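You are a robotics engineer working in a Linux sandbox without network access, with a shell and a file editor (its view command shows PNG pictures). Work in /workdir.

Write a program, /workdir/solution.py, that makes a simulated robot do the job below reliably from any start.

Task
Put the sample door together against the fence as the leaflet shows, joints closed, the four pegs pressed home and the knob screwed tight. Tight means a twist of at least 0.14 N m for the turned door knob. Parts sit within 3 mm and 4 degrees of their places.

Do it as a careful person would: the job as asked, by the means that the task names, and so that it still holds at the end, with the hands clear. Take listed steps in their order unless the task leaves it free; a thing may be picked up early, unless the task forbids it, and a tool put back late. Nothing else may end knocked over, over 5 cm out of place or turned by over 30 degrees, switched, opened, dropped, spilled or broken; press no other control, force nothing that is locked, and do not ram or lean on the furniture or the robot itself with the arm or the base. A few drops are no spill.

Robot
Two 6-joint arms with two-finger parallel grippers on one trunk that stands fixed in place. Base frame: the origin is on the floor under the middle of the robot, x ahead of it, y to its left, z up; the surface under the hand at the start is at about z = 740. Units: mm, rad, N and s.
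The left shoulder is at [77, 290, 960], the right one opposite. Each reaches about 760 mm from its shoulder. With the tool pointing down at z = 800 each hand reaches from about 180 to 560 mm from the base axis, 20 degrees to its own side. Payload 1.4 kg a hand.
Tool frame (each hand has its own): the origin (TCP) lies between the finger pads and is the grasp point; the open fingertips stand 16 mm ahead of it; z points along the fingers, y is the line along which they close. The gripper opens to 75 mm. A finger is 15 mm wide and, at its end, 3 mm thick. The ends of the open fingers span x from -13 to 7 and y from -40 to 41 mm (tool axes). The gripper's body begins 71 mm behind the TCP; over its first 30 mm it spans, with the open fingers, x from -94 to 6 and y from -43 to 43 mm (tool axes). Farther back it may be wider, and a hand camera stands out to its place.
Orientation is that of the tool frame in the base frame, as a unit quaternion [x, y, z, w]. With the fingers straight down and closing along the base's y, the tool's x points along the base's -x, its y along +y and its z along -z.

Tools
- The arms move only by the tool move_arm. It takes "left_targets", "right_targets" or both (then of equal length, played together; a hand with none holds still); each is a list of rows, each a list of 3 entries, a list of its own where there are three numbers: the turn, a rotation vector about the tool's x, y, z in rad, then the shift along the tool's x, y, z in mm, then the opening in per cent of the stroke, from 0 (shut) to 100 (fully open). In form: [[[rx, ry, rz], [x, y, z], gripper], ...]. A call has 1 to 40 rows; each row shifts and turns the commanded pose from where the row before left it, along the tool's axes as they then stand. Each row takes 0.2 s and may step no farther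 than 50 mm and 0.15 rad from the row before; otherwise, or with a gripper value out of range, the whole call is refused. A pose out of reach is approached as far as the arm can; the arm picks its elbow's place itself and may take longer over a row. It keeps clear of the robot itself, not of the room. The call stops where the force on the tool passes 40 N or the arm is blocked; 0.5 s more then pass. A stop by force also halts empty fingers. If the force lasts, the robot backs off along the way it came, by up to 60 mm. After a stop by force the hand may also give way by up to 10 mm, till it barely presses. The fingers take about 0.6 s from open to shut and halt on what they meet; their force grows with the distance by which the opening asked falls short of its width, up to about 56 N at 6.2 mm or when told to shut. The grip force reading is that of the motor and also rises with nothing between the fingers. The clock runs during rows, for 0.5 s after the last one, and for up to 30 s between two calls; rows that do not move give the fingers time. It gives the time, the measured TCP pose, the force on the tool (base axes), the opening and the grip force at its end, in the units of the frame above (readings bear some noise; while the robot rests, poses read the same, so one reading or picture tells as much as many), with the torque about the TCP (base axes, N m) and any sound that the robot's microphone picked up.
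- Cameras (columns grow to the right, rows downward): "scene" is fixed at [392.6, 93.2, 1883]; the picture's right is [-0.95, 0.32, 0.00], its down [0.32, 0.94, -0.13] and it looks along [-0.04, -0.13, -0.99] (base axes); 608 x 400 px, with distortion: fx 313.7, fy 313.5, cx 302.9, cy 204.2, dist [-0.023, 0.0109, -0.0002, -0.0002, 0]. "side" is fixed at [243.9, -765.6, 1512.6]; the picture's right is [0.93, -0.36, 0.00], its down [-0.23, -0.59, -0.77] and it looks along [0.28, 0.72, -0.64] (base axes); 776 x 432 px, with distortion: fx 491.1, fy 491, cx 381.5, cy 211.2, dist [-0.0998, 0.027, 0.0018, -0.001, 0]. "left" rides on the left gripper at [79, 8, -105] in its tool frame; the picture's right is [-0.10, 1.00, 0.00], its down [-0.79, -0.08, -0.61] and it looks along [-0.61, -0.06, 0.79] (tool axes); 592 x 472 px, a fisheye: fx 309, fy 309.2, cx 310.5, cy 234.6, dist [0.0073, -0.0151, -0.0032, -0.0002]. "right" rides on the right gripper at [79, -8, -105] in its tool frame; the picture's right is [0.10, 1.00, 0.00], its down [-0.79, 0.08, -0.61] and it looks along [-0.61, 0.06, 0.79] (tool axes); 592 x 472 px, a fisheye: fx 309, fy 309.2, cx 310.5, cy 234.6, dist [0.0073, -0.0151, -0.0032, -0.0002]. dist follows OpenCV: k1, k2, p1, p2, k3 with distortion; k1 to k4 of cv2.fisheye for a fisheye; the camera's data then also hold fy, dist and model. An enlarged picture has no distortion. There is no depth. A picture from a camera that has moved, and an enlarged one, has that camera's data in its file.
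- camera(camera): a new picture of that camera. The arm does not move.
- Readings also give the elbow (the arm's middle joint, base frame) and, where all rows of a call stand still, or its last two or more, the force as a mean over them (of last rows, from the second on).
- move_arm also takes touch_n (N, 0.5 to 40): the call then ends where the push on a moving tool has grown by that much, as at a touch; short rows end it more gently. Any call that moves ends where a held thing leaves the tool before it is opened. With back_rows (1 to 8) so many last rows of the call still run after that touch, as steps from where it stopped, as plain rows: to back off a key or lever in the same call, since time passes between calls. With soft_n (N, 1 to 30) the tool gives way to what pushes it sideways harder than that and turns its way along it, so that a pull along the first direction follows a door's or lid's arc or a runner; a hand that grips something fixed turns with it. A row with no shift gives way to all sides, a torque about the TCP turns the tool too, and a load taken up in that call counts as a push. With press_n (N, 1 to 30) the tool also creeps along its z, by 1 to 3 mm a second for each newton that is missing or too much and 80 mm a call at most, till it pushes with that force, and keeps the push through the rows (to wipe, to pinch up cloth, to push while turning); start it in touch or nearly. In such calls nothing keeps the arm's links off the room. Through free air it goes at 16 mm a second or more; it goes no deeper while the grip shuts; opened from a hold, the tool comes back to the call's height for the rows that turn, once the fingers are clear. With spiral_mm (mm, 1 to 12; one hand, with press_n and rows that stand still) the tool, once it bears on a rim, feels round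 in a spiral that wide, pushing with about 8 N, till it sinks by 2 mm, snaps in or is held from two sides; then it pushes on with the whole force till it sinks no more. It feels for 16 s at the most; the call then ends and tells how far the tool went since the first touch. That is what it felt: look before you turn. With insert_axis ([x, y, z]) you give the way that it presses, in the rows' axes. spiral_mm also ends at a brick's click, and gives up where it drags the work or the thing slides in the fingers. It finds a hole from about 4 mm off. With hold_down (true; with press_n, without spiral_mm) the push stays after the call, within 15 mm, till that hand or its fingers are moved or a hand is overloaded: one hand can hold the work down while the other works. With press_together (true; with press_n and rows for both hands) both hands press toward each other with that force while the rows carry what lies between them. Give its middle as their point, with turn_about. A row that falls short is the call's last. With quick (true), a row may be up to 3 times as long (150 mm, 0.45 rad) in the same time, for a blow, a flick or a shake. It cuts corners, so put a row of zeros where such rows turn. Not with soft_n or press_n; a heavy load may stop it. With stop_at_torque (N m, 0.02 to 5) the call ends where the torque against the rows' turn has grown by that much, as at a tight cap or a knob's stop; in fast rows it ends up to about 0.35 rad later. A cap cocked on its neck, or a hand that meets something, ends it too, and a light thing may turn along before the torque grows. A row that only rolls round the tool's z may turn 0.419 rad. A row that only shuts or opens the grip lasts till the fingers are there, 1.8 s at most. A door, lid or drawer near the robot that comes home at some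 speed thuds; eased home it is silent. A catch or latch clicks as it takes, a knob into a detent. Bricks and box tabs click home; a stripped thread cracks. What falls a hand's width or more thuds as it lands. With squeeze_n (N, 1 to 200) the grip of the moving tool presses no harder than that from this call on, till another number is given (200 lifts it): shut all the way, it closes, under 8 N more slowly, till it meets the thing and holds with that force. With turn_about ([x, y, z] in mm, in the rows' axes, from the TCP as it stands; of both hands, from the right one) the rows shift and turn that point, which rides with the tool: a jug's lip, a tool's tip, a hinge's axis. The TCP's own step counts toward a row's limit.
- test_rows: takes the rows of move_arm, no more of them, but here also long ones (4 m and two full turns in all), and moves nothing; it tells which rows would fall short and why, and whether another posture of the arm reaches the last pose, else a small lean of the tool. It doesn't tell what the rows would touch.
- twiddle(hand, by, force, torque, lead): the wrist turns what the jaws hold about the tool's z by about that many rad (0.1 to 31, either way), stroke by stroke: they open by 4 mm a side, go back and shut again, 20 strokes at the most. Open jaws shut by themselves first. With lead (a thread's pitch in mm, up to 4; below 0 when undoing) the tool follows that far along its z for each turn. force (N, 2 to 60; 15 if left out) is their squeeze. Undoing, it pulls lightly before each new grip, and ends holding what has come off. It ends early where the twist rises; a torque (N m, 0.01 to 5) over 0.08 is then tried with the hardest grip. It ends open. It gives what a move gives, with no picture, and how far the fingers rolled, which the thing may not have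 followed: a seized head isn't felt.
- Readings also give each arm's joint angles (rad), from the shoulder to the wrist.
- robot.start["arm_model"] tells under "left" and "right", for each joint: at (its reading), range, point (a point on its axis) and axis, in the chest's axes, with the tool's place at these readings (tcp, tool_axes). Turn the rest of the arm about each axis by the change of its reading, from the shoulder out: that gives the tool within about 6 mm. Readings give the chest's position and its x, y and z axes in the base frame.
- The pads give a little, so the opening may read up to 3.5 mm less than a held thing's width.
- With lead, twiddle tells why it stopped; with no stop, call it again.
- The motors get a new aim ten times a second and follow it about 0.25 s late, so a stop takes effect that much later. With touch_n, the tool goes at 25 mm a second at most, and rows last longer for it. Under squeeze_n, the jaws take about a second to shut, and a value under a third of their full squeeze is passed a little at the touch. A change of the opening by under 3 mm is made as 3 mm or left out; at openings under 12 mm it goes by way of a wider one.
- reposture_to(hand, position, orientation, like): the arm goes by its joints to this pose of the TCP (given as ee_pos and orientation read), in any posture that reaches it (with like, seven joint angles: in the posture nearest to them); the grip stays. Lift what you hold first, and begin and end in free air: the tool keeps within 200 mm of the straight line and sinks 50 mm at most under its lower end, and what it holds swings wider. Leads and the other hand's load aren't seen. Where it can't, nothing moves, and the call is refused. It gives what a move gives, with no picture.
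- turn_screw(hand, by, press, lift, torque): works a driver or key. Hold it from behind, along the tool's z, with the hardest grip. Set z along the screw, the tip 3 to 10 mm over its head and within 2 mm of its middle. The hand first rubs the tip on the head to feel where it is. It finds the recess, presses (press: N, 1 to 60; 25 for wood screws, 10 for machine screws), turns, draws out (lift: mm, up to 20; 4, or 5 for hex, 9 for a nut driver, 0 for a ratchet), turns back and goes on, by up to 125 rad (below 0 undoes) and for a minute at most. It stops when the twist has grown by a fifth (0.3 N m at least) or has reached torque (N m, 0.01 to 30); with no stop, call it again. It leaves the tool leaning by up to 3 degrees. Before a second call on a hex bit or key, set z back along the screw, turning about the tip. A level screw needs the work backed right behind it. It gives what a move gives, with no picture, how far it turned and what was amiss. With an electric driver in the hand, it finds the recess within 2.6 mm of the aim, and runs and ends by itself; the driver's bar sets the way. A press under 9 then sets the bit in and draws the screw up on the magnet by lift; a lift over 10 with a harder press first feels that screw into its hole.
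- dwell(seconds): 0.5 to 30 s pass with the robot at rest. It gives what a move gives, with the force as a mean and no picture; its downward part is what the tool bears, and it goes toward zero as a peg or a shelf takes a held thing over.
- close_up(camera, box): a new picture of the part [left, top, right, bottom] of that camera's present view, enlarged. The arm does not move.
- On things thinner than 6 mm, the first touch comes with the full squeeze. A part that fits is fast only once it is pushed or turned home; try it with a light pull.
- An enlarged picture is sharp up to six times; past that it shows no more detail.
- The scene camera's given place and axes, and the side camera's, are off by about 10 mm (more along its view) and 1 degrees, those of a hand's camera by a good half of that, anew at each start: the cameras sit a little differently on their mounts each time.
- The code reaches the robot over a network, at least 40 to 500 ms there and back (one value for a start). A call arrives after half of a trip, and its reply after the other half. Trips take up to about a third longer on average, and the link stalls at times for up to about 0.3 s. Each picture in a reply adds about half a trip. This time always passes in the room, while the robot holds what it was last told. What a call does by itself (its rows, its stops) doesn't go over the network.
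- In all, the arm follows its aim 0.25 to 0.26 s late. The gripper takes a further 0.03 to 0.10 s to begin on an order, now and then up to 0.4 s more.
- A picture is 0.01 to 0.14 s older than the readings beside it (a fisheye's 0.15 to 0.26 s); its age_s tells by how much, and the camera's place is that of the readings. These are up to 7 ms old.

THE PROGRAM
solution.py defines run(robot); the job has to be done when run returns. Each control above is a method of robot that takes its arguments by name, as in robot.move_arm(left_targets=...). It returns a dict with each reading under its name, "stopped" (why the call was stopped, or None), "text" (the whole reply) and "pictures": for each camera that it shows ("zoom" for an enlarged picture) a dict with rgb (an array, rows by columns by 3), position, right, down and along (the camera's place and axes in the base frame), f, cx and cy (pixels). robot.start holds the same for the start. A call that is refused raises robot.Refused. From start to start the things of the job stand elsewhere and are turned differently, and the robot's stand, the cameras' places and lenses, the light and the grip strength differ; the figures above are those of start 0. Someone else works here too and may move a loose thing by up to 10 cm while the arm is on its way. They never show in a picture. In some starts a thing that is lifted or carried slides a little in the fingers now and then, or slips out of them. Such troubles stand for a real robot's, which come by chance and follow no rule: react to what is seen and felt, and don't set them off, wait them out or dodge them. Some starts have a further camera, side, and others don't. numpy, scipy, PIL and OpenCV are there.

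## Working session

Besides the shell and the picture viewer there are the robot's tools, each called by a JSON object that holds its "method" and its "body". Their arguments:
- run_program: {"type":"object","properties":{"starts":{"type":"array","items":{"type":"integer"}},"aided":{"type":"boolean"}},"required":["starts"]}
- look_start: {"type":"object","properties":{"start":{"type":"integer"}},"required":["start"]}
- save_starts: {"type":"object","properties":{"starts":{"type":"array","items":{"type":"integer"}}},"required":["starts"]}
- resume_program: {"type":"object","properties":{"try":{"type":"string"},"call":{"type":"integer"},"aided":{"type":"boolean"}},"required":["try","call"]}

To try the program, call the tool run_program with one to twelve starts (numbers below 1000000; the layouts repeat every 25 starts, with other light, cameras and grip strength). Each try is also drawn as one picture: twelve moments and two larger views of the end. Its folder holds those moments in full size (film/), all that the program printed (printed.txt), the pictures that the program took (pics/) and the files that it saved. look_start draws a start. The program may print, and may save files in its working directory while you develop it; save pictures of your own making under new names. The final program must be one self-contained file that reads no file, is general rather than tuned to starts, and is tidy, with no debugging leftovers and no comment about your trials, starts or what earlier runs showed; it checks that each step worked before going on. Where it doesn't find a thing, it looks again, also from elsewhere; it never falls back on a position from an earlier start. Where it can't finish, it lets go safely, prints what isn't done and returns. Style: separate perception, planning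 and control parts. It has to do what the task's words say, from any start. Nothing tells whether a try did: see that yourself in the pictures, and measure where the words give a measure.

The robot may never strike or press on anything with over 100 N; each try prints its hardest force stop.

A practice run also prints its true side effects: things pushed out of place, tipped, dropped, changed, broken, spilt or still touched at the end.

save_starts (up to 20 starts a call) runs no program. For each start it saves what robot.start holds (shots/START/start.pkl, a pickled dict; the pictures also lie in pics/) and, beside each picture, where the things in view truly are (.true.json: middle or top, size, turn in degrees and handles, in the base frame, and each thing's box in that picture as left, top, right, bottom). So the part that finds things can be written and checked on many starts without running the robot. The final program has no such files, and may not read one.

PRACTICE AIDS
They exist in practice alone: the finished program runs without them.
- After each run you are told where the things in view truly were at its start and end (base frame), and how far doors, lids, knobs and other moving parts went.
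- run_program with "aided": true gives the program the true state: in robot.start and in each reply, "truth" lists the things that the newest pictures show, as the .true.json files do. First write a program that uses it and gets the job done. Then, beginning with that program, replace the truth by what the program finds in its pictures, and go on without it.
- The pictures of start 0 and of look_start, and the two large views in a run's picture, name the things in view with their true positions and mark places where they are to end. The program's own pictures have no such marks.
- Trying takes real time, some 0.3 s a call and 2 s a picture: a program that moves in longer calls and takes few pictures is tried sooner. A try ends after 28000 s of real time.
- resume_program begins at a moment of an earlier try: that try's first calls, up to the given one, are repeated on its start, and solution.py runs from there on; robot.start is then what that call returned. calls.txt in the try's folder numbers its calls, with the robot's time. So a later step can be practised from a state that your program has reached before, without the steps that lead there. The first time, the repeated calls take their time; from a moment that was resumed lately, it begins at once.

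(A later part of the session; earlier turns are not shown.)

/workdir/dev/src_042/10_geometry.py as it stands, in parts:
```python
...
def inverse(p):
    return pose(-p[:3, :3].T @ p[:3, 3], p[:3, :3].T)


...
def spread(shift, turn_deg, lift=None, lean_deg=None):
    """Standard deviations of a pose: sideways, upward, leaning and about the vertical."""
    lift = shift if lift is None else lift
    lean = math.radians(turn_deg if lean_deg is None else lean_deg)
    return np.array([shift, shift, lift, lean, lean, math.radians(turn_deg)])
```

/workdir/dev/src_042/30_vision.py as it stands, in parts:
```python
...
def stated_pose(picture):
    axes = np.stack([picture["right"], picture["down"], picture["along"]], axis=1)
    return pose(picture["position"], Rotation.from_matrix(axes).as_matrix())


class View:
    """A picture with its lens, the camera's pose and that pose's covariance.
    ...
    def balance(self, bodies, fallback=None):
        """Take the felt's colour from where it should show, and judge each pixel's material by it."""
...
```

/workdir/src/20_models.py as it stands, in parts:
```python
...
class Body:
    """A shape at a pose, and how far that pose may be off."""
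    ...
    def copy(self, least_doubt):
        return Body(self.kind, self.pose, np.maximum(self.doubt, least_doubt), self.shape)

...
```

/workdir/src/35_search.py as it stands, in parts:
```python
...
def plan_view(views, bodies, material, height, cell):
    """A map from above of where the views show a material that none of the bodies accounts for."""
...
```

View /workdir/runs/050_start605/film.png

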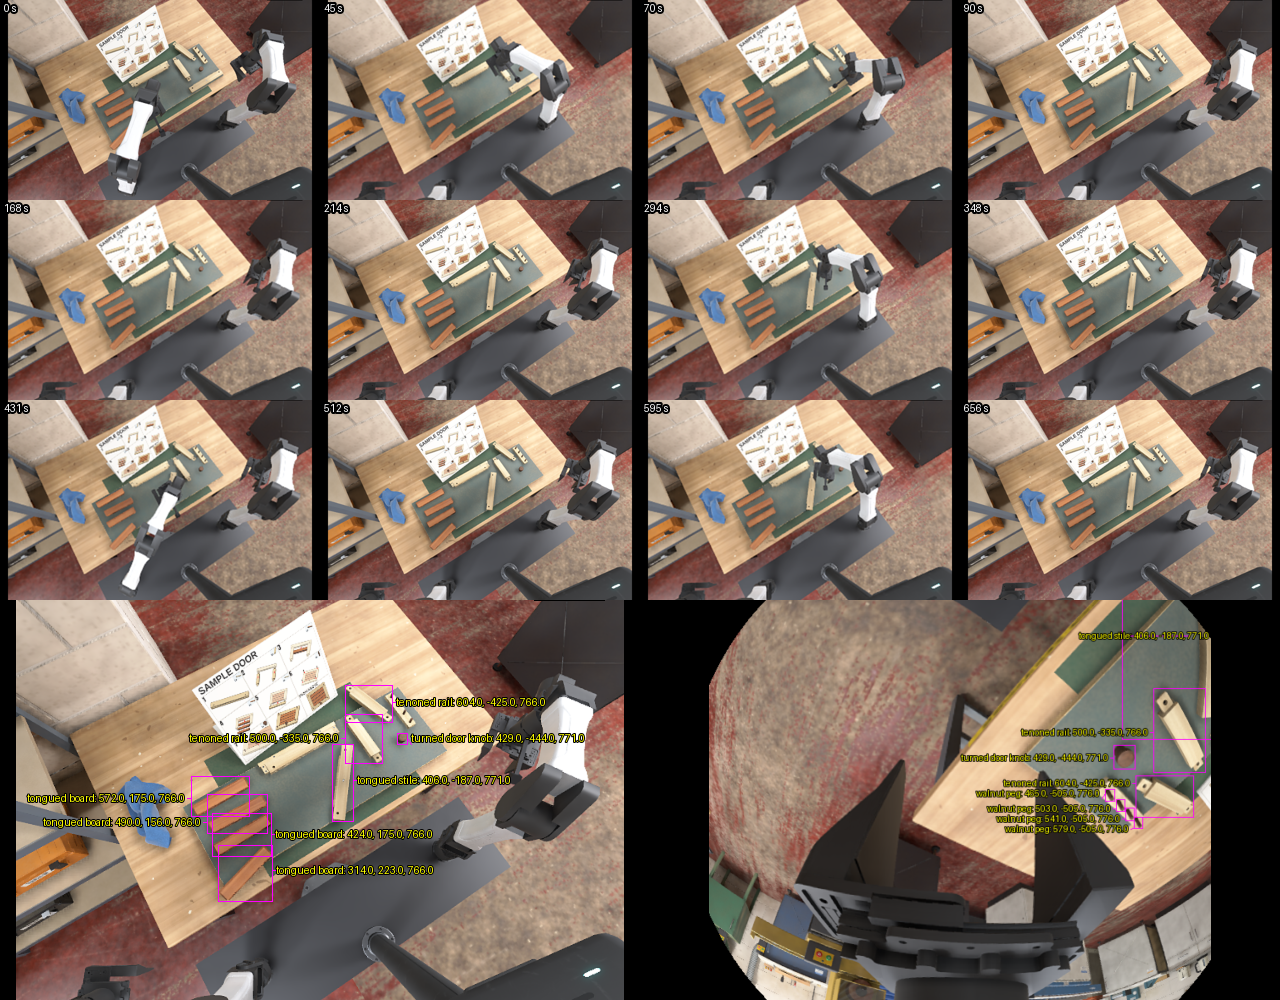

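```bash
cd /workdir && cat src/35_search.py && cat runs/050_start605/pics/000_scene.json | head -40
```

```text
# ----------------------------------------------------------------------------
# Perception: finding things
# ----------------------------------------------------------------------------

LOOSE_PARTS = {"grooved stile": 1, "tongued stile": 1, "rail": 2, "board": 4, "knob": 1, "peg": 4}
SEARCH_HALF = KIT_HALF + (130, 150)
STILL_THERE = 0.28
FOUND = 0.4
PLAIN = 0.6
RESTING_LEANS = {"peg": (0, 90), "knob": (0, 74, 90, 180)}


def level_doubt(shift, turn_deg):
    """The doubt of a thing that is known to stand squarely on something level."""
    return spread(shift, turn_deg, 0.05, 0.03)


def is_level(body):
    return body.doubt[3] < 0.01


def ground(bodies, points):
    """The height of whatever lies highest at these places."""
    sky = np.array([0, 0, 5e4])
    rays = unit(points.reshape(-1, 3) * (1, 1, 0) - sky)
    reach = cast(bodies, sky, rays)[0]
    return np.maximum(sky[2] + reach * rays[:, 2], -KIT_HEIGHT).reshape(points.shape[:-1])


def resting(kind, x, y, yaw, bodies):
    """How a flat part with its middle over (x, y) would lie on the kit, the table and these bodies."""
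    shape = SHAPES[kind]
    sole = shape.corners[shape.corners[:, 2] < 0.1]
    xs, ys = (np.linspace(low, high, int((high - low) / 6) + 2) for low, high in zip(sole.min(0)[:2], sole.max(0)[:2]))
    hull = np.vstack([box(xs, ys, (0,)), shape.points[::8]]) - (0, 0, THICKNESS / 2)
    rolls, pitches = np.radians(np.arange(-39, 40, 3)), np.radians(np.arange(-12, 12.1, 1.5))
    leans = [(a, b, 0) for a in rolls for b in pitches] if len(xs) > len(ys) else [(b, a, 0) for a in rolls for b in pitches]
    turns = rotation((0, 0, yaw)) @ rotation(leans)
    points = np.einsum("kij,nj->kni", turns, hull) + (x, y, 0)
    heights = (ground(bodies, points) - points[..., 2]).max(axis=1)
    best = np.argmin(heights + np.linalg.norm(leans, axis=1))
    place = pose((x, y, heights[best]), turns[best]) @ pose((0, 0, -THICKNESS / 2))
    near_edge = abs(np.max(np.abs((x, y)) - KIT_HALF)) < 6
    sure = lean_of(place) < 0.01 and not near_edge
    return Body(kind, place, level_doubt(3, 2) if sure else spread(4, 3, 4, 9))


def bring_to_rest(body, eye, bodies):
    """A picture hardly tells how far off a part is. One that leans is moved along the line of sight till it touches."""
    sight = body.middle - eye
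    for _ in range(0 if is_level(body) else 2):
        points = carry(body.pose, body.shape.points)
        heights = points[:, 2] - ground(bodies, points)
        clear = min(heights[points[:, 2].argmin()], np.percentile(heights, 5))
        body.pose = shifted(body.pose, *(sight / -sight[2] * np.clip(clear, -4, 4)))


def leaning_over(kind, lean):
    """The pose of a round part that rests on the mat with its middle over the origin and its top toward +x."""
    body = Body(kind, pose(turn=rotation((0, lean, 0))) @ pose(-SHAPES[kind].middle))
    return shifted(body.pose, z=-body.bottom)


def pegs_in_holder():
    return [Body("peg", flat(x, HOLDER_Y, 0, PEG_FOOT), level_doubt(0.5, 0.01)) for x in HOLDER_XS]


def postures(kind, eye, spot, bodies):
    """The ways in which a round part may stand or lie if an eye sees its middle toward a spot. Upright comes first."""
    options = [peg for peg in pegs_in_holder() if kind == "peg" and not any(overlap(peg, other) for other in bodies[1:])
               and np.linalg.norm(np.cross(unit(spot - eye), peg.middle - eye)) < 18]
    for lean in np.radians(RESTING_LEANS[kind]):
        lying = math.sin(lean) > 0.5
        place, middle = leaning_over(kind, lean), spot
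        for _ in range(2):
            floor = float(ground(bodies, middle))
            height = floor + carry(place, SHAPES[kind].middle)[2]
            middle = eye + (spot - eye) * (eye[2] - height) / (eye[2] - spot[2])
        options += [Body(kind, flat(*middle[:2], yaw, floor) @ place, level_doubt(3, 12 if lying else 0.01))
                    for yaw in np.radians(np.arange(0, 360, 30) if lying else [0])]
    return options


def plan_view(views, bodies, material, height, cell):
    """A map from above of where the views show a material that none of the bodies accounts for."""
    xs, ys = (np.arange(-half, half, cell) for half in SEARCH_HALF)
    points = np.stack(np.meshgrid(xs, ys, [height], indexing="ij"), axis=-1).reshape(-1, 3)
    total, count = np.zeros(len(points)), np.full(len(points), 1e-6)
    for view in views:
        pixels = view.pixels(points)
        shown = np.flatnonzero(view.shows(pixels))
        belief = sample(view.belief[material], pixels[shown])
        likely = belief > 0.1
        eye = view.pose[:3, 3]
        met = cast(bodies + view.riders, eye, unit(points[shown[likely]] - eye))[2]
        belief[likely] *= ~np.isin(met, (material, BLACK))
        total[shown] += belief
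        count[shown] += 1
    return (total / count).reshape(len(xs), len(ys)).astype(np.float32)


def stencil(shape, place, cell, border):
    """Weights that take the mean over a shape's outline from above, less the mean of a border round it."""
    half = int((np.linalg.norm(shape.high - shape.low) / 2 + border) / cell) + 2
    inside = np.zeros((2 * half + 1,) * 2, np.uint8)
    for solid in shape.solids:
        corners = (carry(place, solid.corners)[:, 1::-1] / cell + half) * 16
        cv2.fillConvexPoly(inside, cv2.convexHull(corners.round().astype(np.int32)), 1, shift=4)
    away = cv2.distanceTransform(1 - inside, cv2.DIST_L2, 3) * cell
    rim = (away > 0.3 * border) & (away <= border)
    return (inside / inside.sum() - rim / rim.sum()).astype(np.float32)


def peaks(chart, cell, shape, lying, yaws, border, count):
    """The best places (score, x, y, yaw) for a shape on a map."""
    scores = np.array([cv2.filter2D(chart, -1, stencil(shape, flat(0, 0, yaw) @ lying, cell, border),
                                    borderType=cv2.BORDER_CONSTANT) for yaw in yaws])
    best = scores.max(axis=0)
    found = []
    for _ in range(count):
        i, j = np.unravel_index(best.argmax(), best.shape)
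        found.append((best[i, j], i * cell - SEARCH_HALF[0], j * cell - SEARCH_HALF[1], yaws[scores[:, i, j].argmax()]))
        cv2.circle(best, (int(j), int(i)), int(25 / cell), -1.0, -1)
    return found


def find_kit(picture, guess):
    """A view of the kit from a fixed camera, found from a guess of the kit's pose in the base frame."""
    kit = Body("kit", np.eye(4))
    view = View(picture, inverse(guess) @ stated_pose(picture), np.diag(spread(20, 1.0) ** 2))
    view.balance([kit])
    chart = sum(plan_view([view], [], material, 0, 5) for material in (FELT, PINE, CEDAR))
    score, x, y, yaw = peaks(chart, 5, kit.shape, np.eye(4), np.radians(np.arange(-20, 21, 2)), 25, 1)[0]
    view.move(inverse(flat(x, y, yaw)) @ view.pose)
    view.balance([kit])
    view.covariance = about_origin(view.pose, np.diag(spread(6, 1.0, 12, 1.0) ** 2))
    place_by_felt(view)
    Fit(view, [kit], [kit], {}, (2.5, 2, 2, 2))
    return view if score > 0.3 else None


def place_by_felt(view):
    """Move a fixed camera till the felt's colour ends at the kit's outline. An edge alone may be that of a shadow."""
    points = np.array(box(*(np.arange(-half - 18, half + 19, 5) for half in KIT_HALF), (0,)))
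    beyond = (np.abs(points[:, :2]) - KIT_HALF).max(axis=1)
    at_end = np.abs(points[:, 1]) > KIT_HALF[1] - 18
    chosen = thinned([(beyond > -18) & at_end, (beyond > -18) & ~at_end], 500)
    maps = [view.belief[FELT], 1 - view.belief[FELT]]
    step = best_step(view, points[chosen], maps, (beyond[chosen] > 0).astype(int), view.pose[:3, 3], view.covariance, -1)
    view.move(nudge(view.pose, step))


def about_origin(place, covariance):
    """The covariance of a pose that rides on a frame with the given covariance."""
    lever = np.vstack([motion(place[None, :3, 3], np.zeros(3))[0], np.eye(6)[3:]])
    return lever @ covariance @ lever.T + FIXED_CAMERA


def examine(view, bodies, body):
    """Fit one body to a view whose camera is known. Tells how well it fits, from 0 to 1, and its edges' evidence."""
    everything = bodies + view.riders + [body] * (body not in bodies)
    fit = fit_alone(view, everything, body, body.pose)
    return fit.shares[body] * math.sqrt(standing_out(view, everything, body) or 0.0), fit.evidence[body]


def clearest(views, point):
    return min(views, key=lambda view: np.max(np.abs(view.pixels(point) / view.size - 0.5)))


def reversed_body(body):
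    """A flat part turned end for end in its place."""
    return Body(body.kind, body.pose @ flat(0, 0, math.pi), body.doubt)


def at_the_edge(x, y):
    """Which way is outward, for a flat part that may lean on the kit's edge; zero elsewhere."""
    return np.sign((x, y)) * (np.abs(np.abs((x, y)) - KIT_HALF - 12) < 24)


def layings(kind, x, y, yaw, bodies):
    """The ways in which a flat part may lie about a place: either way round, over the kit's edge or on other parts."""
    outward = at_the_edge(x, y)
    options = [resting(kind, *((x, y) + shift * outward), yaw, bodies[:1])
               for shift in (0, 5, -5, -10)[:4 if outward.any() else 1]]
    if any(overlap(options[0], other) for other in bodies[1:]):
        options.append(resting(kind, x, y, yaw, bodies))
    return options + [reversed_body(option) for option in options]


def guesses(views, bodies, kind, count):
    """Poses in which a missing thing may lie, by the outline of its colour."""
    shape = SHAPES[kind]
    material = shape.solids[0].material
    yaws = np.radians(np.arange(0, 180, 5))
    if kind in FLAT_PARTS:
        chart = plan_view(views, bodies, material, THICKNESS - 4, 2.5)
        for score, x, y, yaw in peaks(chart, 2.5, shape, np.eye(4), yaws, 12, count):
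            if score > 0.25:
                yield layings(kind, x, y, yaw, bodies)
        return
    chart = plan_view(views, bodies, material, shape.high[0], 1.5)
    for score, x, y, _ in peaks(chart, 1.5, shape, leaning_over(kind, math.pi / 2), yaws[::3], 8, count):
        if score > 0.2:
            spot = np.array([x, y, shape.high[0]])
            yield postures(kind, clearest(views, spot).pose[:3, 3], spot, bodies)


def likeliest(view, bodies, options):
    """The score and the body of the option that a view bears out best. A round part that plainly stands does so."""
    rated = []
    for body in options:
        rated.append((*examine(view, bodies, body), body))
        if body.kind in ROUND_PARTS and not body.has_fallen and rated[-1][0] > PLAIN:
            return rated[-1][0], body
    least = 0.65 * max(score for score, _, _ in rated)
    score, _, body = max((rating for rating in rated if rating[0] >= least),
                         key=lambda rating: rating[1] * (1 if is_level(rating[2]) else 0.9))
    bring_to_rest(body, view.pose[:3, 3], bodies)
    return score, body


def overlap(body, other):
    """Whether two bodies claim the same room."""
    if np.linalg.norm(body.middle - other.middle) < 6:
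        return True
    core = body.middle + 0.6 * (carry(body.pose, body.shape.points) - body.middle)
    return depth_in(other, core).max() > 2


def search_frame(views, bodies, frame):
    """The joined parts as one body: where they were if they show plainly there, else where they show best."""
    def rating(body):
        return *examine(clearest(views, body.middle), bodies, body), body

    rated = [rating(frame.copy(level_doubt(2, 1)))]
    if rated[0][0] < PLAIN:
        chart = sum(plan_view(views, bodies, material, THICKNESS - 4, 2.5) for material in (PINE, CEDAR))
        centred = pose(-frame.shape.middle * (1, 1, 0))
        for _, x, y, yaw in peaks(chart, 2.5, frame.shape, centred, np.radians(np.arange(-90, 91, 3)), 12, 4):
            rated.append(rating(Body("frame", flat(x, y, yaw) @ centred, level_doubt(4, 2), frame.shape)))
    score, _, body = max(rated, key=lambda entry: entry[0] + 0.1 * (entry is rated[0]))
    return body if score > STILL_THERE else frame


def search(views, bodies, kind, missing, ruled_out=()):
    """Find up to so many things of a kind that the bodies don't account for, but none where one was seen by mistake."""
    rated = [likeliest(clearest(views, options[0].middle), bodies, options)
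             for options in guesses(views, bodies, kind, missing + 2 + len(ruled_out))
             if all(other.kind != kind or np.linalg.norm(other.middle - options[0].middle) > 20 for other in ruled_out)]
    found = []
    for score, body in sorted(rated, key=lambda pair: -pair[0]):
        if score > FOUND and not any(overlap(body, other) for other in found):
            found.append(body)
    return found[:missing]
{"position": [169.2, 67.2, 1800.9], "right": [-0.5053, -0.863, 0.0], "down": [-0.8324, 0.4874, -0.2637], "along": [0.2276, -0.1332, -0.9646], "f": 320.5, "cx": 302.9, "cy": 204.2, "fy": 320.2, "dist": [-0.023, 0.0109, -0.0002, -0.0002, 0], "model": "radial", "age_s": 0.067}
```

```bash
cd /workdir && python3 dev/t_survey.py 050_start605 && ls runs/050_start605/pics | head -12
```

```text
050_start605  n8 med [ -2.8 -47.9] worst bo [ -3.5 -69.4] z9 f900 36s
000_left.json
000_left.png
000_right.json
000_right.png
000_scene.json
000_scene.png
000_side.json
000_side.png
004_scene.json
004_scene.png
005_zoom.json
005_zoom.png
```

View /tmp/sv_050_start605.jpg

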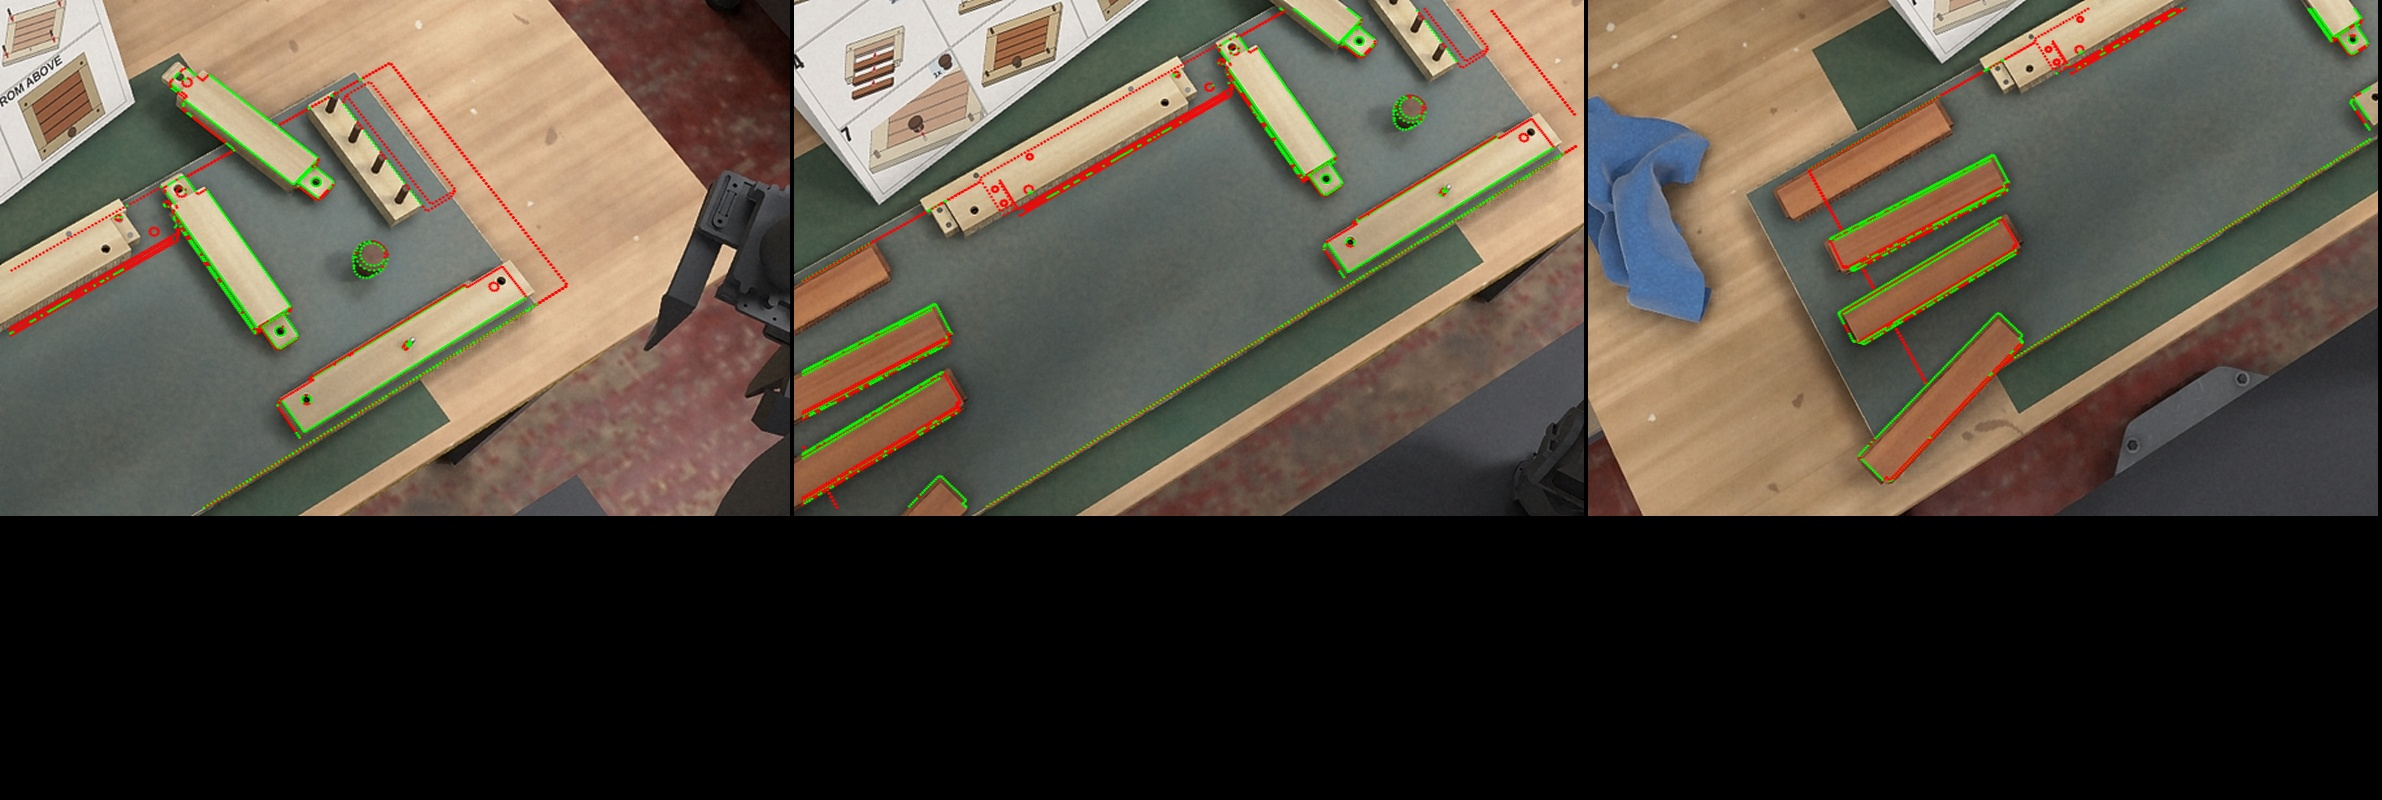

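```bash
cd /workdir && sed -n 1,250p src/30_vision.py
```

```text
# ----------------------------------------------------------------------------
# Perception: fitting the shapes to a picture
# ----------------------------------------------------------------------------

# Brightness, red over blue and red over green (logarithms, against the felt),
# each with its spread, for lit and for shaded faces.
TONES = {
    PINE: (((0.55, 0.3, 0.16), (0.22, 0.06, 0.03)), ((-0.1, 0.42, 0.2), (0.35, 0.1, 0.05))),
    CEDAR: (((0.1, 0.75, 0.47), (0.25, 0.13, 0.08)), ((-0.6, 0.8, 0.5), (0.35, 0.16, 0.09))),
    WALNUT: (((-0.15, 0.4, 0.3), (0.2, 0.09, 0.045)), ((-0.85, 0.53, 0.34), (0.35, 0.13, 0.07))),
    FELT: (((0, 0, 0), (0.25, 0.06, 0.04)), ((-0.4, 0.04, 0.02), (0.3, 0.08, 0.045))),
    BLACK: (((-0.65, 0.11, 0.11), (0.25, 0.08, 0.05)), ((-1.1, 0.2, 0.16), (0.3, 0.16, 0.09))),
    STEEL: (((0.2, 0.05, 0.08), (1.0, 1.0, 1.0)),),
    UNKNOWN: (((0.2, 0.2, 0.15), (0.7, 0.3, 0.18)),),
    TABLE: (((0.45, 0.44, 0.245), (0.25, 0.07, 0.035)),),
    DESK_MAT: (((-0.25, 0.0, -0.12), (0.25, 0.07, 0.045)),),
}
LIT_TONES = np.array([TONES[material][0][0] for material in sorted(TONES)])
TO_TONE = np.array([[1 / 3, 1 / 3, 1 / 3], [1, 0, -1], [1, -1, 0]], np.float32)
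WHITE = math.log(255 + 6)
FISHEYE_RADIUS = 312
EDGE_NOISE = 1.5
WELL_MET = 0.75
FIXED_CAMERA = np.diag(spread(0.01, 0.001) ** 2)


def sample(image, pixels):
    """Interpolated values of an image at an array of (column, row) places."""
    places = pixels.reshape(-1, 2).astype(np.float32)
    padded = np.vstack([places, np.zeros((-len(places) % 1024 + 1024, 2), np.float32)]).reshape(-1, 1024, 2)
    values = cv2.remap(image, padded, None, cv2.INTER_LINEAR, borderMode=cv2.BORDER_REPLICATE)
    return values.reshape(-1, *image.shape[2:])[:len(places)].reshape(*pixels.shape[:-1], *image.shape[2:])


def stated_pose(picture):
    axes = np.stack([picture["right"], picture["down"], picture["along"]], axis=1)
    return pose(picture["position"], Rotation.from_matrix(axes).as_matrix())


class View:
    """A picture with its lens, the camera's pose and that pose's covariance.

    Riders are bodies that move with the camera, such as the fingers and what they hold.
    """

    def __init__(self, picture, place, covariance, riders=()):
        self.rgb = np.asarray(picture["rgb"])[..., :3].astype(np.float32)
        self.size = np.array(self.rgb.shape[1::-1])
        self.focus = np.array([picture["f"], picture.get("fy", picture["f"])])
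        self.centre = np.array([picture["cx"], picture["cy"]])
        self.distortion = picture.get("dist")
        self.fisheye = picture.get("model") == "fisheye"
        self.pose = place
        self.covariance = covariance
        self.riders = list(riders)
        self.smooth = cv2.GaussianBlur(self.rgb, (0, 0), 0.6)
        self.tone = np.log(self.smooth + 6) @ TO_TONE.T
        self.felt = None
        self.belief = {}

    def move(self, place):
        change = place @ inverse(self.pose)
        for rider in self.riders:
            rider.pose = change @ rider.pose
        self.pose = place
        return change

    def pixels(self, points):
        local = carry(inverse(self.pose), points)
        across, ahead, k = local[..., :2], local[..., 2:], self.distortion
        if self.fisheye:
            radius = np.maximum(np.linalg.norm(across, axis=-1, keepdims=True), 1e-9)
            angle = np.arctan2(radius, ahead)
            bent = angle * np.polyval([*k[::-1], 1], np.minimum(angle, 1.3) ** 2)
            return across * bent / radius * self.focus + self.centre
        plane = np.clip(across / np.maximum(ahead, 1e-3), -1.5, 1.5)
        if k is not None:
            x, y = plane[..., 0], plane[..., 1]
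            square = x * x + y * y
            scale = 1 + square * (k[0] + square * (k[1] + square * k[4]))
            plane = np.stack([x * scale + 2 * k[2] * x * y + k[3] * (square + 2 * x * x),
                              y * scale + k[2] * (square + 2 * y * y) + 2 * k[3] * x * y], axis=-1)
        return plane * self.focus + self.centre

    def shows(self, pixels, margin=4):
        inside = np.all((pixels > margin) & (pixels < self.size - 1 - margin), axis=-1)
        if self.fisheye:
            inside &= np.linalg.norm(pixels - self.centre, axis=-1) < FISHEYE_RADIUS - margin
        return inside

    def rays(self, pixels):
        """Directions through about these pixels."""
        plane = (pixels - self.centre) / self.focus
        radius = np.linalg.norm(plane, axis=-1, keepdims=True)
        ahead = radius / np.tan(np.maximum(radius, 1e-6)) if self.fisheye else np.ones_like(radius)
        return unit(np.concatenate([plane, ahead], axis=-1)) @ self.pose[:3, :3].T

    def slopes(self, points):
        """How the pixels of points change as these move along x, y and z."""
        here = self.pixels(points)
        return np.stack([(self.pixels(points + 0.01 * axis) - here) / 0.01 for axis in np.eye(3)], axis=-1)

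    def grid(self, bodies, low, high, count):
        """What a grid of rays in a box of pixels meets: points, index of the body, material."""
        low, high = np.maximum(low, 0), np.minimum(high, self.size)
        stride = max(1.0, math.sqrt(np.prod(np.maximum(high - low, 1)) / count))
        columns, rows = np.meshgrid(np.arange(low[0], high[0], stride), np.arange(low[1], high[1], stride))
        pixels = np.stack([columns.ravel(), rows.ravel()], axis=-1)
        rays = self.rays(pixels[self.shows(pixels)])
        reach, owner, material, _ = cast(bodies, self.pose[:3, 3], rays)
        return self.pose[:3, 3] + rays * reach[:, None], owner, material

    def exposed(self, kinds):
        """A material's tones, and what becomes of the lit one where the picture is too bright for it."""
        mean, width = np.array(kinds[0])
        bright = np.linalg.solve(TO_TONE, self.felt + mean + (0.12, 0, 0))
        if bright.max() <= WHITE:
            return kinds
        glaring = TO_TONE @ np.minimum(bright, WHITE) - self.felt
        return (*kinds, (glaring, width + 0.25 * np.abs(glaring - mean)))

    def balance(self, bodies, fallback=None):
        """Take the felt's colour from where it should show, and judge each pixel's material by it."""
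        points, _, material = self.grid(bodies, np.zeros(2), self.size, 3000)
        self.felt = fallback
        if (material == FELT).sum() > 150 or (fallback is None and (material == FELT).any()):
            tones = sample(self.tone, self.pixels(points[material == FELT]))
            cool = tones[tones[:, 2] <= np.median(tones[:, 2]) + 0.04]
            self.felt = np.median(cool, axis=0)
        if self.felt is None:
            self.felt = np.median(self.tone.reshape(-1, 3), axis=0)
        tone = cv2.GaussianBlur(self.tone, (0, 0), 0.8) - np.float32(self.felt)
        likelihood = dict.fromkeys(TONES, 0)
        for material, kinds in TONES.items():
            for mean, width in self.exposed(kinds):
                misfit = np.square((tone - np.float32(mean)) / np.float32(width)) @ np.full(3, -0.5, np.float32)
                likelihood[material] += np.exp(misfit) / np.float32(np.prod(width))
        total = sum(likelihood.values()) + 1e-6
        self.belief = {material: value / total for material, value in likelihood.items()}


def motion(points, pivot):
    """How points move as a pose about the pivot is nudged: one 3 x 6 matrix each."""
    turning = np.stack([np.cross(axis, points - pivot) for axis in np.eye(3)], axis=-1)
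    return np.concatenate([np.broadcast_to(np.eye(3), turning.shape), turning], axis=-1)


def best_step(view, points, maps, layer, pivot, covariance, sign):
    """The likeliest nudge that lays points on high values of their maps (cross-entropy search)."""
    random = np.random.default_rng(0)
    prior = np.linalg.inv(covariance)
    step, cloud = np.zeros(6), covariance
    for size in (900, 400, 300, 200, 200, 150, 150):
        change = nudge(pose(pivot), step) @ pose(-pivot)
        moved = carry(change if sign > 0 else inverse(change), points)
        slopes = sign * view.slopes(moved) @ motion(moved, pivot + step[:3])
        trials = random.multivariate_normal(np.zeros(6), cloud, size)
        offsets = (trials @ slopes.reshape(-1, 6).T).reshape(size, -1, 2)
        blur = float(np.clip(0.25 * offsets.std(axis=0).mean(), 0.6, 8))
        pixels = view.pixels(moved) + offsets
        score = np.zeros(size)
        for index in np.unique(layer):
            chosen = pixels[:, layer == index]
            values = sample(cv2.GaussianBlur(maps[index], (0, 0), blur), chosen)
            score += np.where(view.shows(chosen, 0), values, 0.5).sum(axis=1)
        steps = step + trials
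        score = score / len(points) - 0.002 * np.einsum("ni,ij,nj->n", steps, prior, steps)
        elite = steps[np.argsort(-score)[:max(15, size // 20)]]
        step, cloud = elite.mean(axis=0), 1.3 * np.cov(elite.T) + 0.1 * cloud
    return step


def thinned(groups, count):
    """Indices of about count points from each of several boolean selections."""
    random = np.random.default_rng(0)
    return np.concatenate([random.permutation(np.flatnonzero(group))[:count] for group in groups])


def place_camera(view, bodies):
    """Move the camera roughly to where the colours of the picture match the bodies."""
    points, owner, material = view.grid(bodies, np.zeros(2), view.size, 9000)
    fixed = np.isin(owner, [index for index, body in enumerate(bodies) if body not in view.riders])
    wood = fixed & (material < FELT)
    chosen = thinned([wood, fixed & (material == FELT)], 600)
    if wood.sum() > 20:
        hidden = view.belief[BLACK] * 0.5
        maps = {kind: view.belief[kind] + hidden for kind in range(BLACK)}
        step = best_step(view, points[chosen], maps, material[chosen], view.pose[:3, 3], view.covariance, -1)
        view.move(nudge(view.pose, step))


def surroundings(view, bodies, body, border, count=2500):
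    """Points on a body and round its outline as the view has them, and which are which."""
    outline = view.pixels(carry(body.pose, body.shape.points))
    points, owner, material = view.grid(bodies, outline.min(axis=0) - border, outline.max(axis=0) + border, count)
    own = body.shape.solids[0].material
    index = bodies.index(body)
    if not len(points):
        return points, np.zeros(0, bool), np.zeros(0, bool)
    rim, nearest = cKDTree(outline).query(view.pixels(points))
    hiding = [i for i, other in enumerate(bodies) if other.kind in ("fingers", "palm")]
    around = (owner != index) & (material != own) & (rim < border) & ~np.isin(owner, hiding)
    eye = view.pose[:3, 3]
    depth = np.linalg.norm(carry(body.pose, body.shape.points[nearest]) - eye, axis=1)
    points = np.where(around[:, None], eye + unit(points - eye) * depth[:, None], points)
    return points, (owner == index) & (material == own), around


def pixel_doubt(view, points, pivot, covariance):
    slopes = view.slopes(points) @ motion(points, pivot)
    return float(np.sqrt(np.median(np.einsum("nik,kl,nil->n", slopes, covariance, slopes))))


def place_body(view, bodies, body):
    """Roughly the pose in which the picture shows a doubtful body's colour."""
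    covariance = body.covariance
    corners = carry(body.pose, body.shape.points)
    corners = corners[view.shows(view.pixels(corners))]
    doubt = pixel_doubt(view, corners, body.pose[:3, 3], covariance) if len(corners) > 10 else 0
    if doubt < 2:
        return body.pose
    points, inside, around = surroundings(view, bodies, body, float(np.clip(1.5 * doubt, 6, 25)))
    if inside.sum() <= 20:
        return body.pose
    chosen = thinned([inside, around], 350)
    belief = view.belief[body.shape.solids[0].material]
    return nudge(body.pose, best_step(view, points[chosen], [1 - belief, belief], inside[chosen].astype(int),
                                      body.pose[:3, 3], covariance, 1))


def standing_out(view, bodies, body):
    """By how much more a body's colour shows on it than round it, from 0 to 1; None if it is out of sight."""
    points, inside, around = surroundings(view, bodies, body, 7, 1500)
    if inside.sum() < 12:
        return None
    belief = sample(view.belief[body.shape.solids[0].material], view.pixels(points))
    return float(max(0.0, belief[inside].mean() - belief[around].sum() / max(around.sum(), 1)))


def expected_tone(bodies, eye, rays):
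    """The tone, distance and material that rays should meet."""
    reach, owner, material, normal = cast(bodies, eye, rays)
    light = 0.5 + 0.5 * np.clip(normal[:, 2], 0, 1)
    for index in np.unique(owner[material <= CEDAR]):
        chosen = np.flatnonzero(owner == index)
        spots = eye + rays[chosen] * reach[chosen, None] + 0.4 * normal[chosen]
        covered = depth_in(bodies[index], spots[None] + np.array([[[0, 0, 4]], [[0, 0, 8.5]]])).max(axis=0) > 0
        light[chosen[covered]] = 0.25
    tone = LIT_TONES[material]
```

```bash
cd /workdir && cat > dev/t_kit.py <<'EOF'
"""find_kit on all recorded scene pictures; the reference is the layout's kit seen through the stated camera (10 mm / 1 deg off)"""
import sys; sys.path.insert(0,'/workdir/dev')
from lib import *
import glob,multiprocessing as mp
def load(f):
    d=json.load(open(f[:-4]+'.json')); d['rgb']=cv2.imread(f)[...,::-1].copy(); return d
def charts(f,out):
    pic=load(f); kit=Body('kit',np.eye(4))
    view=View(pic,inverse(LIKELY_KIT)@stated_pose(pic),np.diag(spread(20,1.0)**2)); view.balance([kit])
    C=[plan_view([view],[],m,0,5) for m in (FELT,PINE,CEDAR,BLACK,TABLE,DESK_MAT)]
    im=np.vstack([np.hstack([cv2.resize((255*c).astype(np.uint8),None,fx=2,fy=2) for c in C[i:i+3]]) for i in (0,3)])
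    cv2.imwrite(out,im); print(view.felt)
if __name__=='__main__': charts(sys.argv[1],'/tmp/ch.png')
EOF
python3 dev/t_kit.py runs/050_start605/pics/004_scene.png; sed -n 250,436p src/30_vision.py
```

```text
[ 4.72  0.   -0.06]
    tone = LIT_TONES[material]
    tone[:, 0] += np.log(light)
    return tone, reach, material


def in_the_dark(view, bodies, peg):
    """The points of a peg that can't be made out: before a hole, or in the shade of the fingers that hold it."""
    rims = np.vstack([carry(body.pose, body.shape.points[body.shape.marked]) for body in bodies])
    apart = cKDTree(view.pixels(rims)).query(view.pixels(carry(peg.pose, peg.shape.points)))[0]
    return (apart < 8) | ((peg.shape.points[:, 2] > 20) & (peg in view.riders))


class Edges:
    """The points of the bodies' edges that a view should show, with the step in tone across each."""

    def __init__(self, view, bodies, wanted):
        eye = view.pose[:3, 3]
        found = []
        for index, body in enumerate(bodies):
            if body in wanted:
                points = carry(body.pose, body.shape.points)
                ahead = (points - eye) @ view.pose[:3, 2] > 20
                plain = ~in_the_dark(view, bodies, body) if body.kind == "peg" else True
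                chosen = np.flatnonzero(view.shows(view.pixels(points), 6) & ahead & plain)
                found.append((np.full(len(chosen), index), body.shape.points[chosen], points[chosen],
                              body.shape.tangents[chosen] @ body.pose[:3, :3].T, body.shape.marked[chosen],
                              body.shape.telling[chosen]))
        owner, local, points, tangents, marked, telling = (np.concatenate(column) for column in zip(*found))
        sight = points - eye
        distance = np.linalg.norm(sight, axis=1)
        across = np.cross(unit(sight), tangents)
        near = cast(bodies, eye, unit(sight))[0] > distance - 1.5
        keep = near & (np.linalg.norm(across, axis=1) > 0.25)
        owner, local, sight, across, distance, marked, telling = (
            column[keep] for column in (owner, local, sight, unit(across), distance, marked, telling))
        (tone_a, reach_a, kind_a), (tone_b, reach_b, kind_b) = (
            expected_tone(bodies, eye, unit(sight + side * across)) for side in (0.25, -0.25))
        self.contrast = tone_a - tone_b
        strength = np.linalg.norm(self.contrast, axis=1)
        self.unsigned = marked | ((np.maximum(kind_a, kind_b) >= STEEL) & (kind_a != BLACK) & (kind_b != BLACK))
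        self.strength = np.where(self.unsigned, 0.4, strength)
        slack = np.array([4.0 if body.kind in ROUND_PARTS else 1.5 for body in bodies])[owner]
        keep = (np.abs(np.minimum(reach_a, reach_b) - distance) < slack) & (marked | (strength > 0.12))
        keep &= (kind_a != BLACK) | (kind_b != BLACK)
        self.owner, self.local, self.across = owner[keep], local[keep], across[keep]
        self.contrast, self.unsigned, self.strength = self.contrast[keep], self.unsigned[keep], self.strength[keep]
        self.telling = telling[keep]

    def points(self, bodies):
        points = np.empty_like(self.local)
        for index in np.unique(self.owner):
            points[self.owner == index] = carry(bodies[index].pose, self.local[self.owner == index])
        return points

    def agreement(self, view, points):
        """How well the picture's tone steps as the edges should, if they lie at these points: from 0 to 1 each."""
        pixels = view.pixels(points)
        normal = 1.2 * unit(view.pixels(points + 0.1 * self.across) - pixels)
        step = sample(view.tone, pixels + normal) - sample(view.tone, pixels - normal)
        fitting = np.where(self.unsigned, np.linalg.norm(step, axis=-1), (step * unit(self.contrast)).sum(axis=-1))
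        return np.clip(fitting / (0.5 * self.strength), 0, 1) * view.shows(pixels)

    def match(self, view, points, radius):
        """For each point: pixels per mm across its edge, how far off the picture's edge lies, and if one is there."""
        slopes = view.slopes(points)
        sight = points - view.pose[:3, 3]
        along = unit(np.einsum("nij,nj->ni", slopes, np.cross(self.across, sight)))
        normal = along[:, ::-1] * (-1, 1)
        normal *= np.sign(np.einsum("ni,nij,nj->n", normal, slopes, self.across))[:, None]
        steps = np.arange(-radius - 1, radius + 1.01, 0.5)
        lines = view.pixels(points)[:, None] + steps[:, None] * normal[:, None]
        tone, colour = (np.gradient(sum(sample(image, lines + side * along[:, None]) for side in (-1, 0, 1)), axis=1)
                        * 2 / 3 for image in (view.tone, view.smooth))
        steep = np.linalg.norm(colour, axis=2)
        fitting = np.where(self.unsigned[:, None], 0.7 * np.linalg.norm(tone, axis=2),
                           np.einsum("nki,ni->nk", tone, unit(self.contrast)))
        peak = (steep[:, 1:-1] >= steep[:, :-2]) & (steep[:, 1:-1] > steep[:, 2:])
        merit = np.minimum(fitting[:, 1:-1], 0.25 * self.strength[:, None]) * np.exp(-(steps[1:-1] / radius) ** 2)
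        best = np.where(peak, merit, 0).argmax(axis=1) + 1
        rows = np.arange(len(best))
        before, top, after = steep[rows, best - 1], steep[rows, best], steep[rows, best + 1]
        offset = steps[best] + 0.25 * (before - after) / np.minimum(before - 2 * top + after, -1e-6)
        there = peak[rows, best - 1] & (fitting[rows, best] > 0.015 + 0.04 * self.strength)
        return np.einsum("ni,nij->nj", normal, slopes), np.clip(offset, -radius - 1, radius + 1), there


def slide(view, bodies, body):
    """By how much to shift a body along its length so that the edges across it are met better."""
    size = body.shape.high - body.shape.low
    axis = body.pose[:3, size.argmax()]
    if axis @ body.covariance[:3, :3] @ axis < 0.25:
        return np.zeros(3)
    edges = Edges(view, bodies, [body])
    crossing = np.abs(edges.across @ axis) > 0.2
    shifts = np.linspace(-1, 1, 161) * (6 + 0.1 * size.max())
    scores = edges.agreement(view, edges.points(bodies) + shifts[:, None, None] * axis)[:, crossing].sum(axis=1)
    return shifts[scores.argmax()] * axis * (scores.max() > 1.15 * scores[np.abs(shifts) < 1].max() + 1)


class Fit:
    """Moves the camera and the doubtful bodies till their edges lie on the picture's.

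    Afterwards it holds the camera's covariance, each moved body's doubt, and for each body how
    many edge points it has in view, the share that was met and the evidence that they add up to.
    """

    def __init__(self, view, bodies, wanted, priors, radii=(7, 4, 2.5, 2)):
        free = [body for body in wanted if body.doubt is not None]
        self.priors = priors = dict(priors)
        information = block_diag(*(np.linalg.inv(item.covariance) for item in [view] + free))
        for turn, radius in enumerate(radii):
            if turn % 2 == 0:
                edges = Edges(view, bodies, wanted)
            points = edges.points(bodies)
            gain, offset, there = edges.match(view, points, radius)
            rows = np.zeros((len(points), len(information)))
            fixed = np.isin(edges.owner, [i for i, body in enumerate(bodies) if body not in view.riders])
            rows[fixed, :6] = -np.einsum("ni,nij->nj", gain[fixed], motion(points[fixed], view.pose[:3, 3]))
            for slot, body in enumerate(free, 1):
                own = edges.owner == bodies.index(body)
                rows[own, 6 * slot:6 * slot + 6] = np.einsum("ni,nij->nj", gain[own], motion(points[own], body.pose[:3, 3]))
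            drift = np.concatenate([gap(priors.get(item, item.pose), item.pose) for item in [view] + free])
            step = np.zeros(len(information))
            for width in np.geomspace(radius / 2, radius / 4, 6):
                weight = there * np.minimum(edges.strength / 0.6, 1) / (1 + ((offset - rows @ step) / width) ** 2) ** 2
                normal = rows.T @ (rows * weight[:, None]) / EDGE_NOISE ** 2 + information
                step = np.linalg.solve(normal, rows.T @ (weight * offset) / EDGE_NOISE ** 2 - information @ drift)
            for slot, item in enumerate([view] + free):
                priors.setdefault(item, item.pose)
                if slot:
                    item.pose = nudge(item.pose, step[6 * slot:6 * slot + 6])
            change = view.move(nudge(view.pose, step[:6]))
            priors.update({rider: change @ priors[rider] for rider in view.riders if rider in priors})
        covariance = np.linalg.inv(normal)
        met = there & (np.abs(offset - rows @ step) < 0.8)
        self.covariance = covariance[:6, :6]
        axes = block_diag(np.eye(6), *(body.axes for body in free))
        self.doubts = dict(zip(free, np.sqrt(np.diag(axes.T @ covariance @ axes)).reshape(-1, 6)[1:]))
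        self.counts = {body: int((edges.owner == bodies.index(body)).sum()) for body in wanted}
        self.shares = {body: met[edges.owner == bodies.index(body)].sum() / max(self.counts[body], 1) for body in wanted}
        votes = np.where(met, 1, -0.5) * np.where(edges.telling, 4, 1)
        self.evidence = {body: votes[edges.owner == bodies.index(body)].sum() for body in wanted}
        self.count = int(fixed.sum())
        self.share = met[fixed].sum() / max(self.count, 1)
        self.poses = {body: body.pose for body in wanted}

    def beats(self, other, body):
        return self.evidence[body] > other.evidence[body] + 3 + 0.02 * other.counts[body]


def fit_alone(view, bodies, body, prior):
    """Fit one body to a view whose camera is known: from where it is, from where its colour shows and from farther
    along its length. A later fit is kept if it is clearly the better one."""
    def attempt(start, centre, rival=None):
        body.pose = start
        fit = Fit(view, bodies, [body], {body: centre}, (4, 3, 2.5, 2))
        kept = fit if rival is None or fit.beats(rival, body) else rival
        body.pose = kept.poses[body]
        return kept

    covariance, view.covariance = view.covariance, FIXED_CAMERA
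    best = attempt(body.pose, prior)
    if best.shares[body] < WELL_MET:
        body.pose = prior
        best = attempt(place_body(view, bodies, body), prior, best)
    shift = slide(view, bodies, body)
    if shift.any():
        best = attempt(shifted(body.pose, *shift), shifted(prior, *shift), best)
    view.covariance = covariance
    return best


def hand_bodies(tool, opening):
    return [Body("fingers", tool, shape=finger_shape(round(opening * 4) / 4)), Body("palm", tool)]


def fit_mount(picture, mount, covariance, opening, felt):
    """Where a hand's camera truly sits in the tool's frame, judged by the outline of the fingers."""
    view = View(picture, mount, covariance)
    bodies = hand_bodies(np.eye(4), opening)
    view.balance([], felt)
    points, inside, around = surroundings(view, bodies, bodies[0], 22, 9000)
    chosen = thinned([inside, around], 600)
    maps = [1 - view.belief[BLACK], view.belief[BLACK]]
    view.move(nudge(mount, best_step(view, points[chosen], maps, inside[chosen].astype(int),
                                     mount[:3, 3], covariance, -1)))
    return view, Fit(view, bodies, bodies[:1], {view: mount})
```

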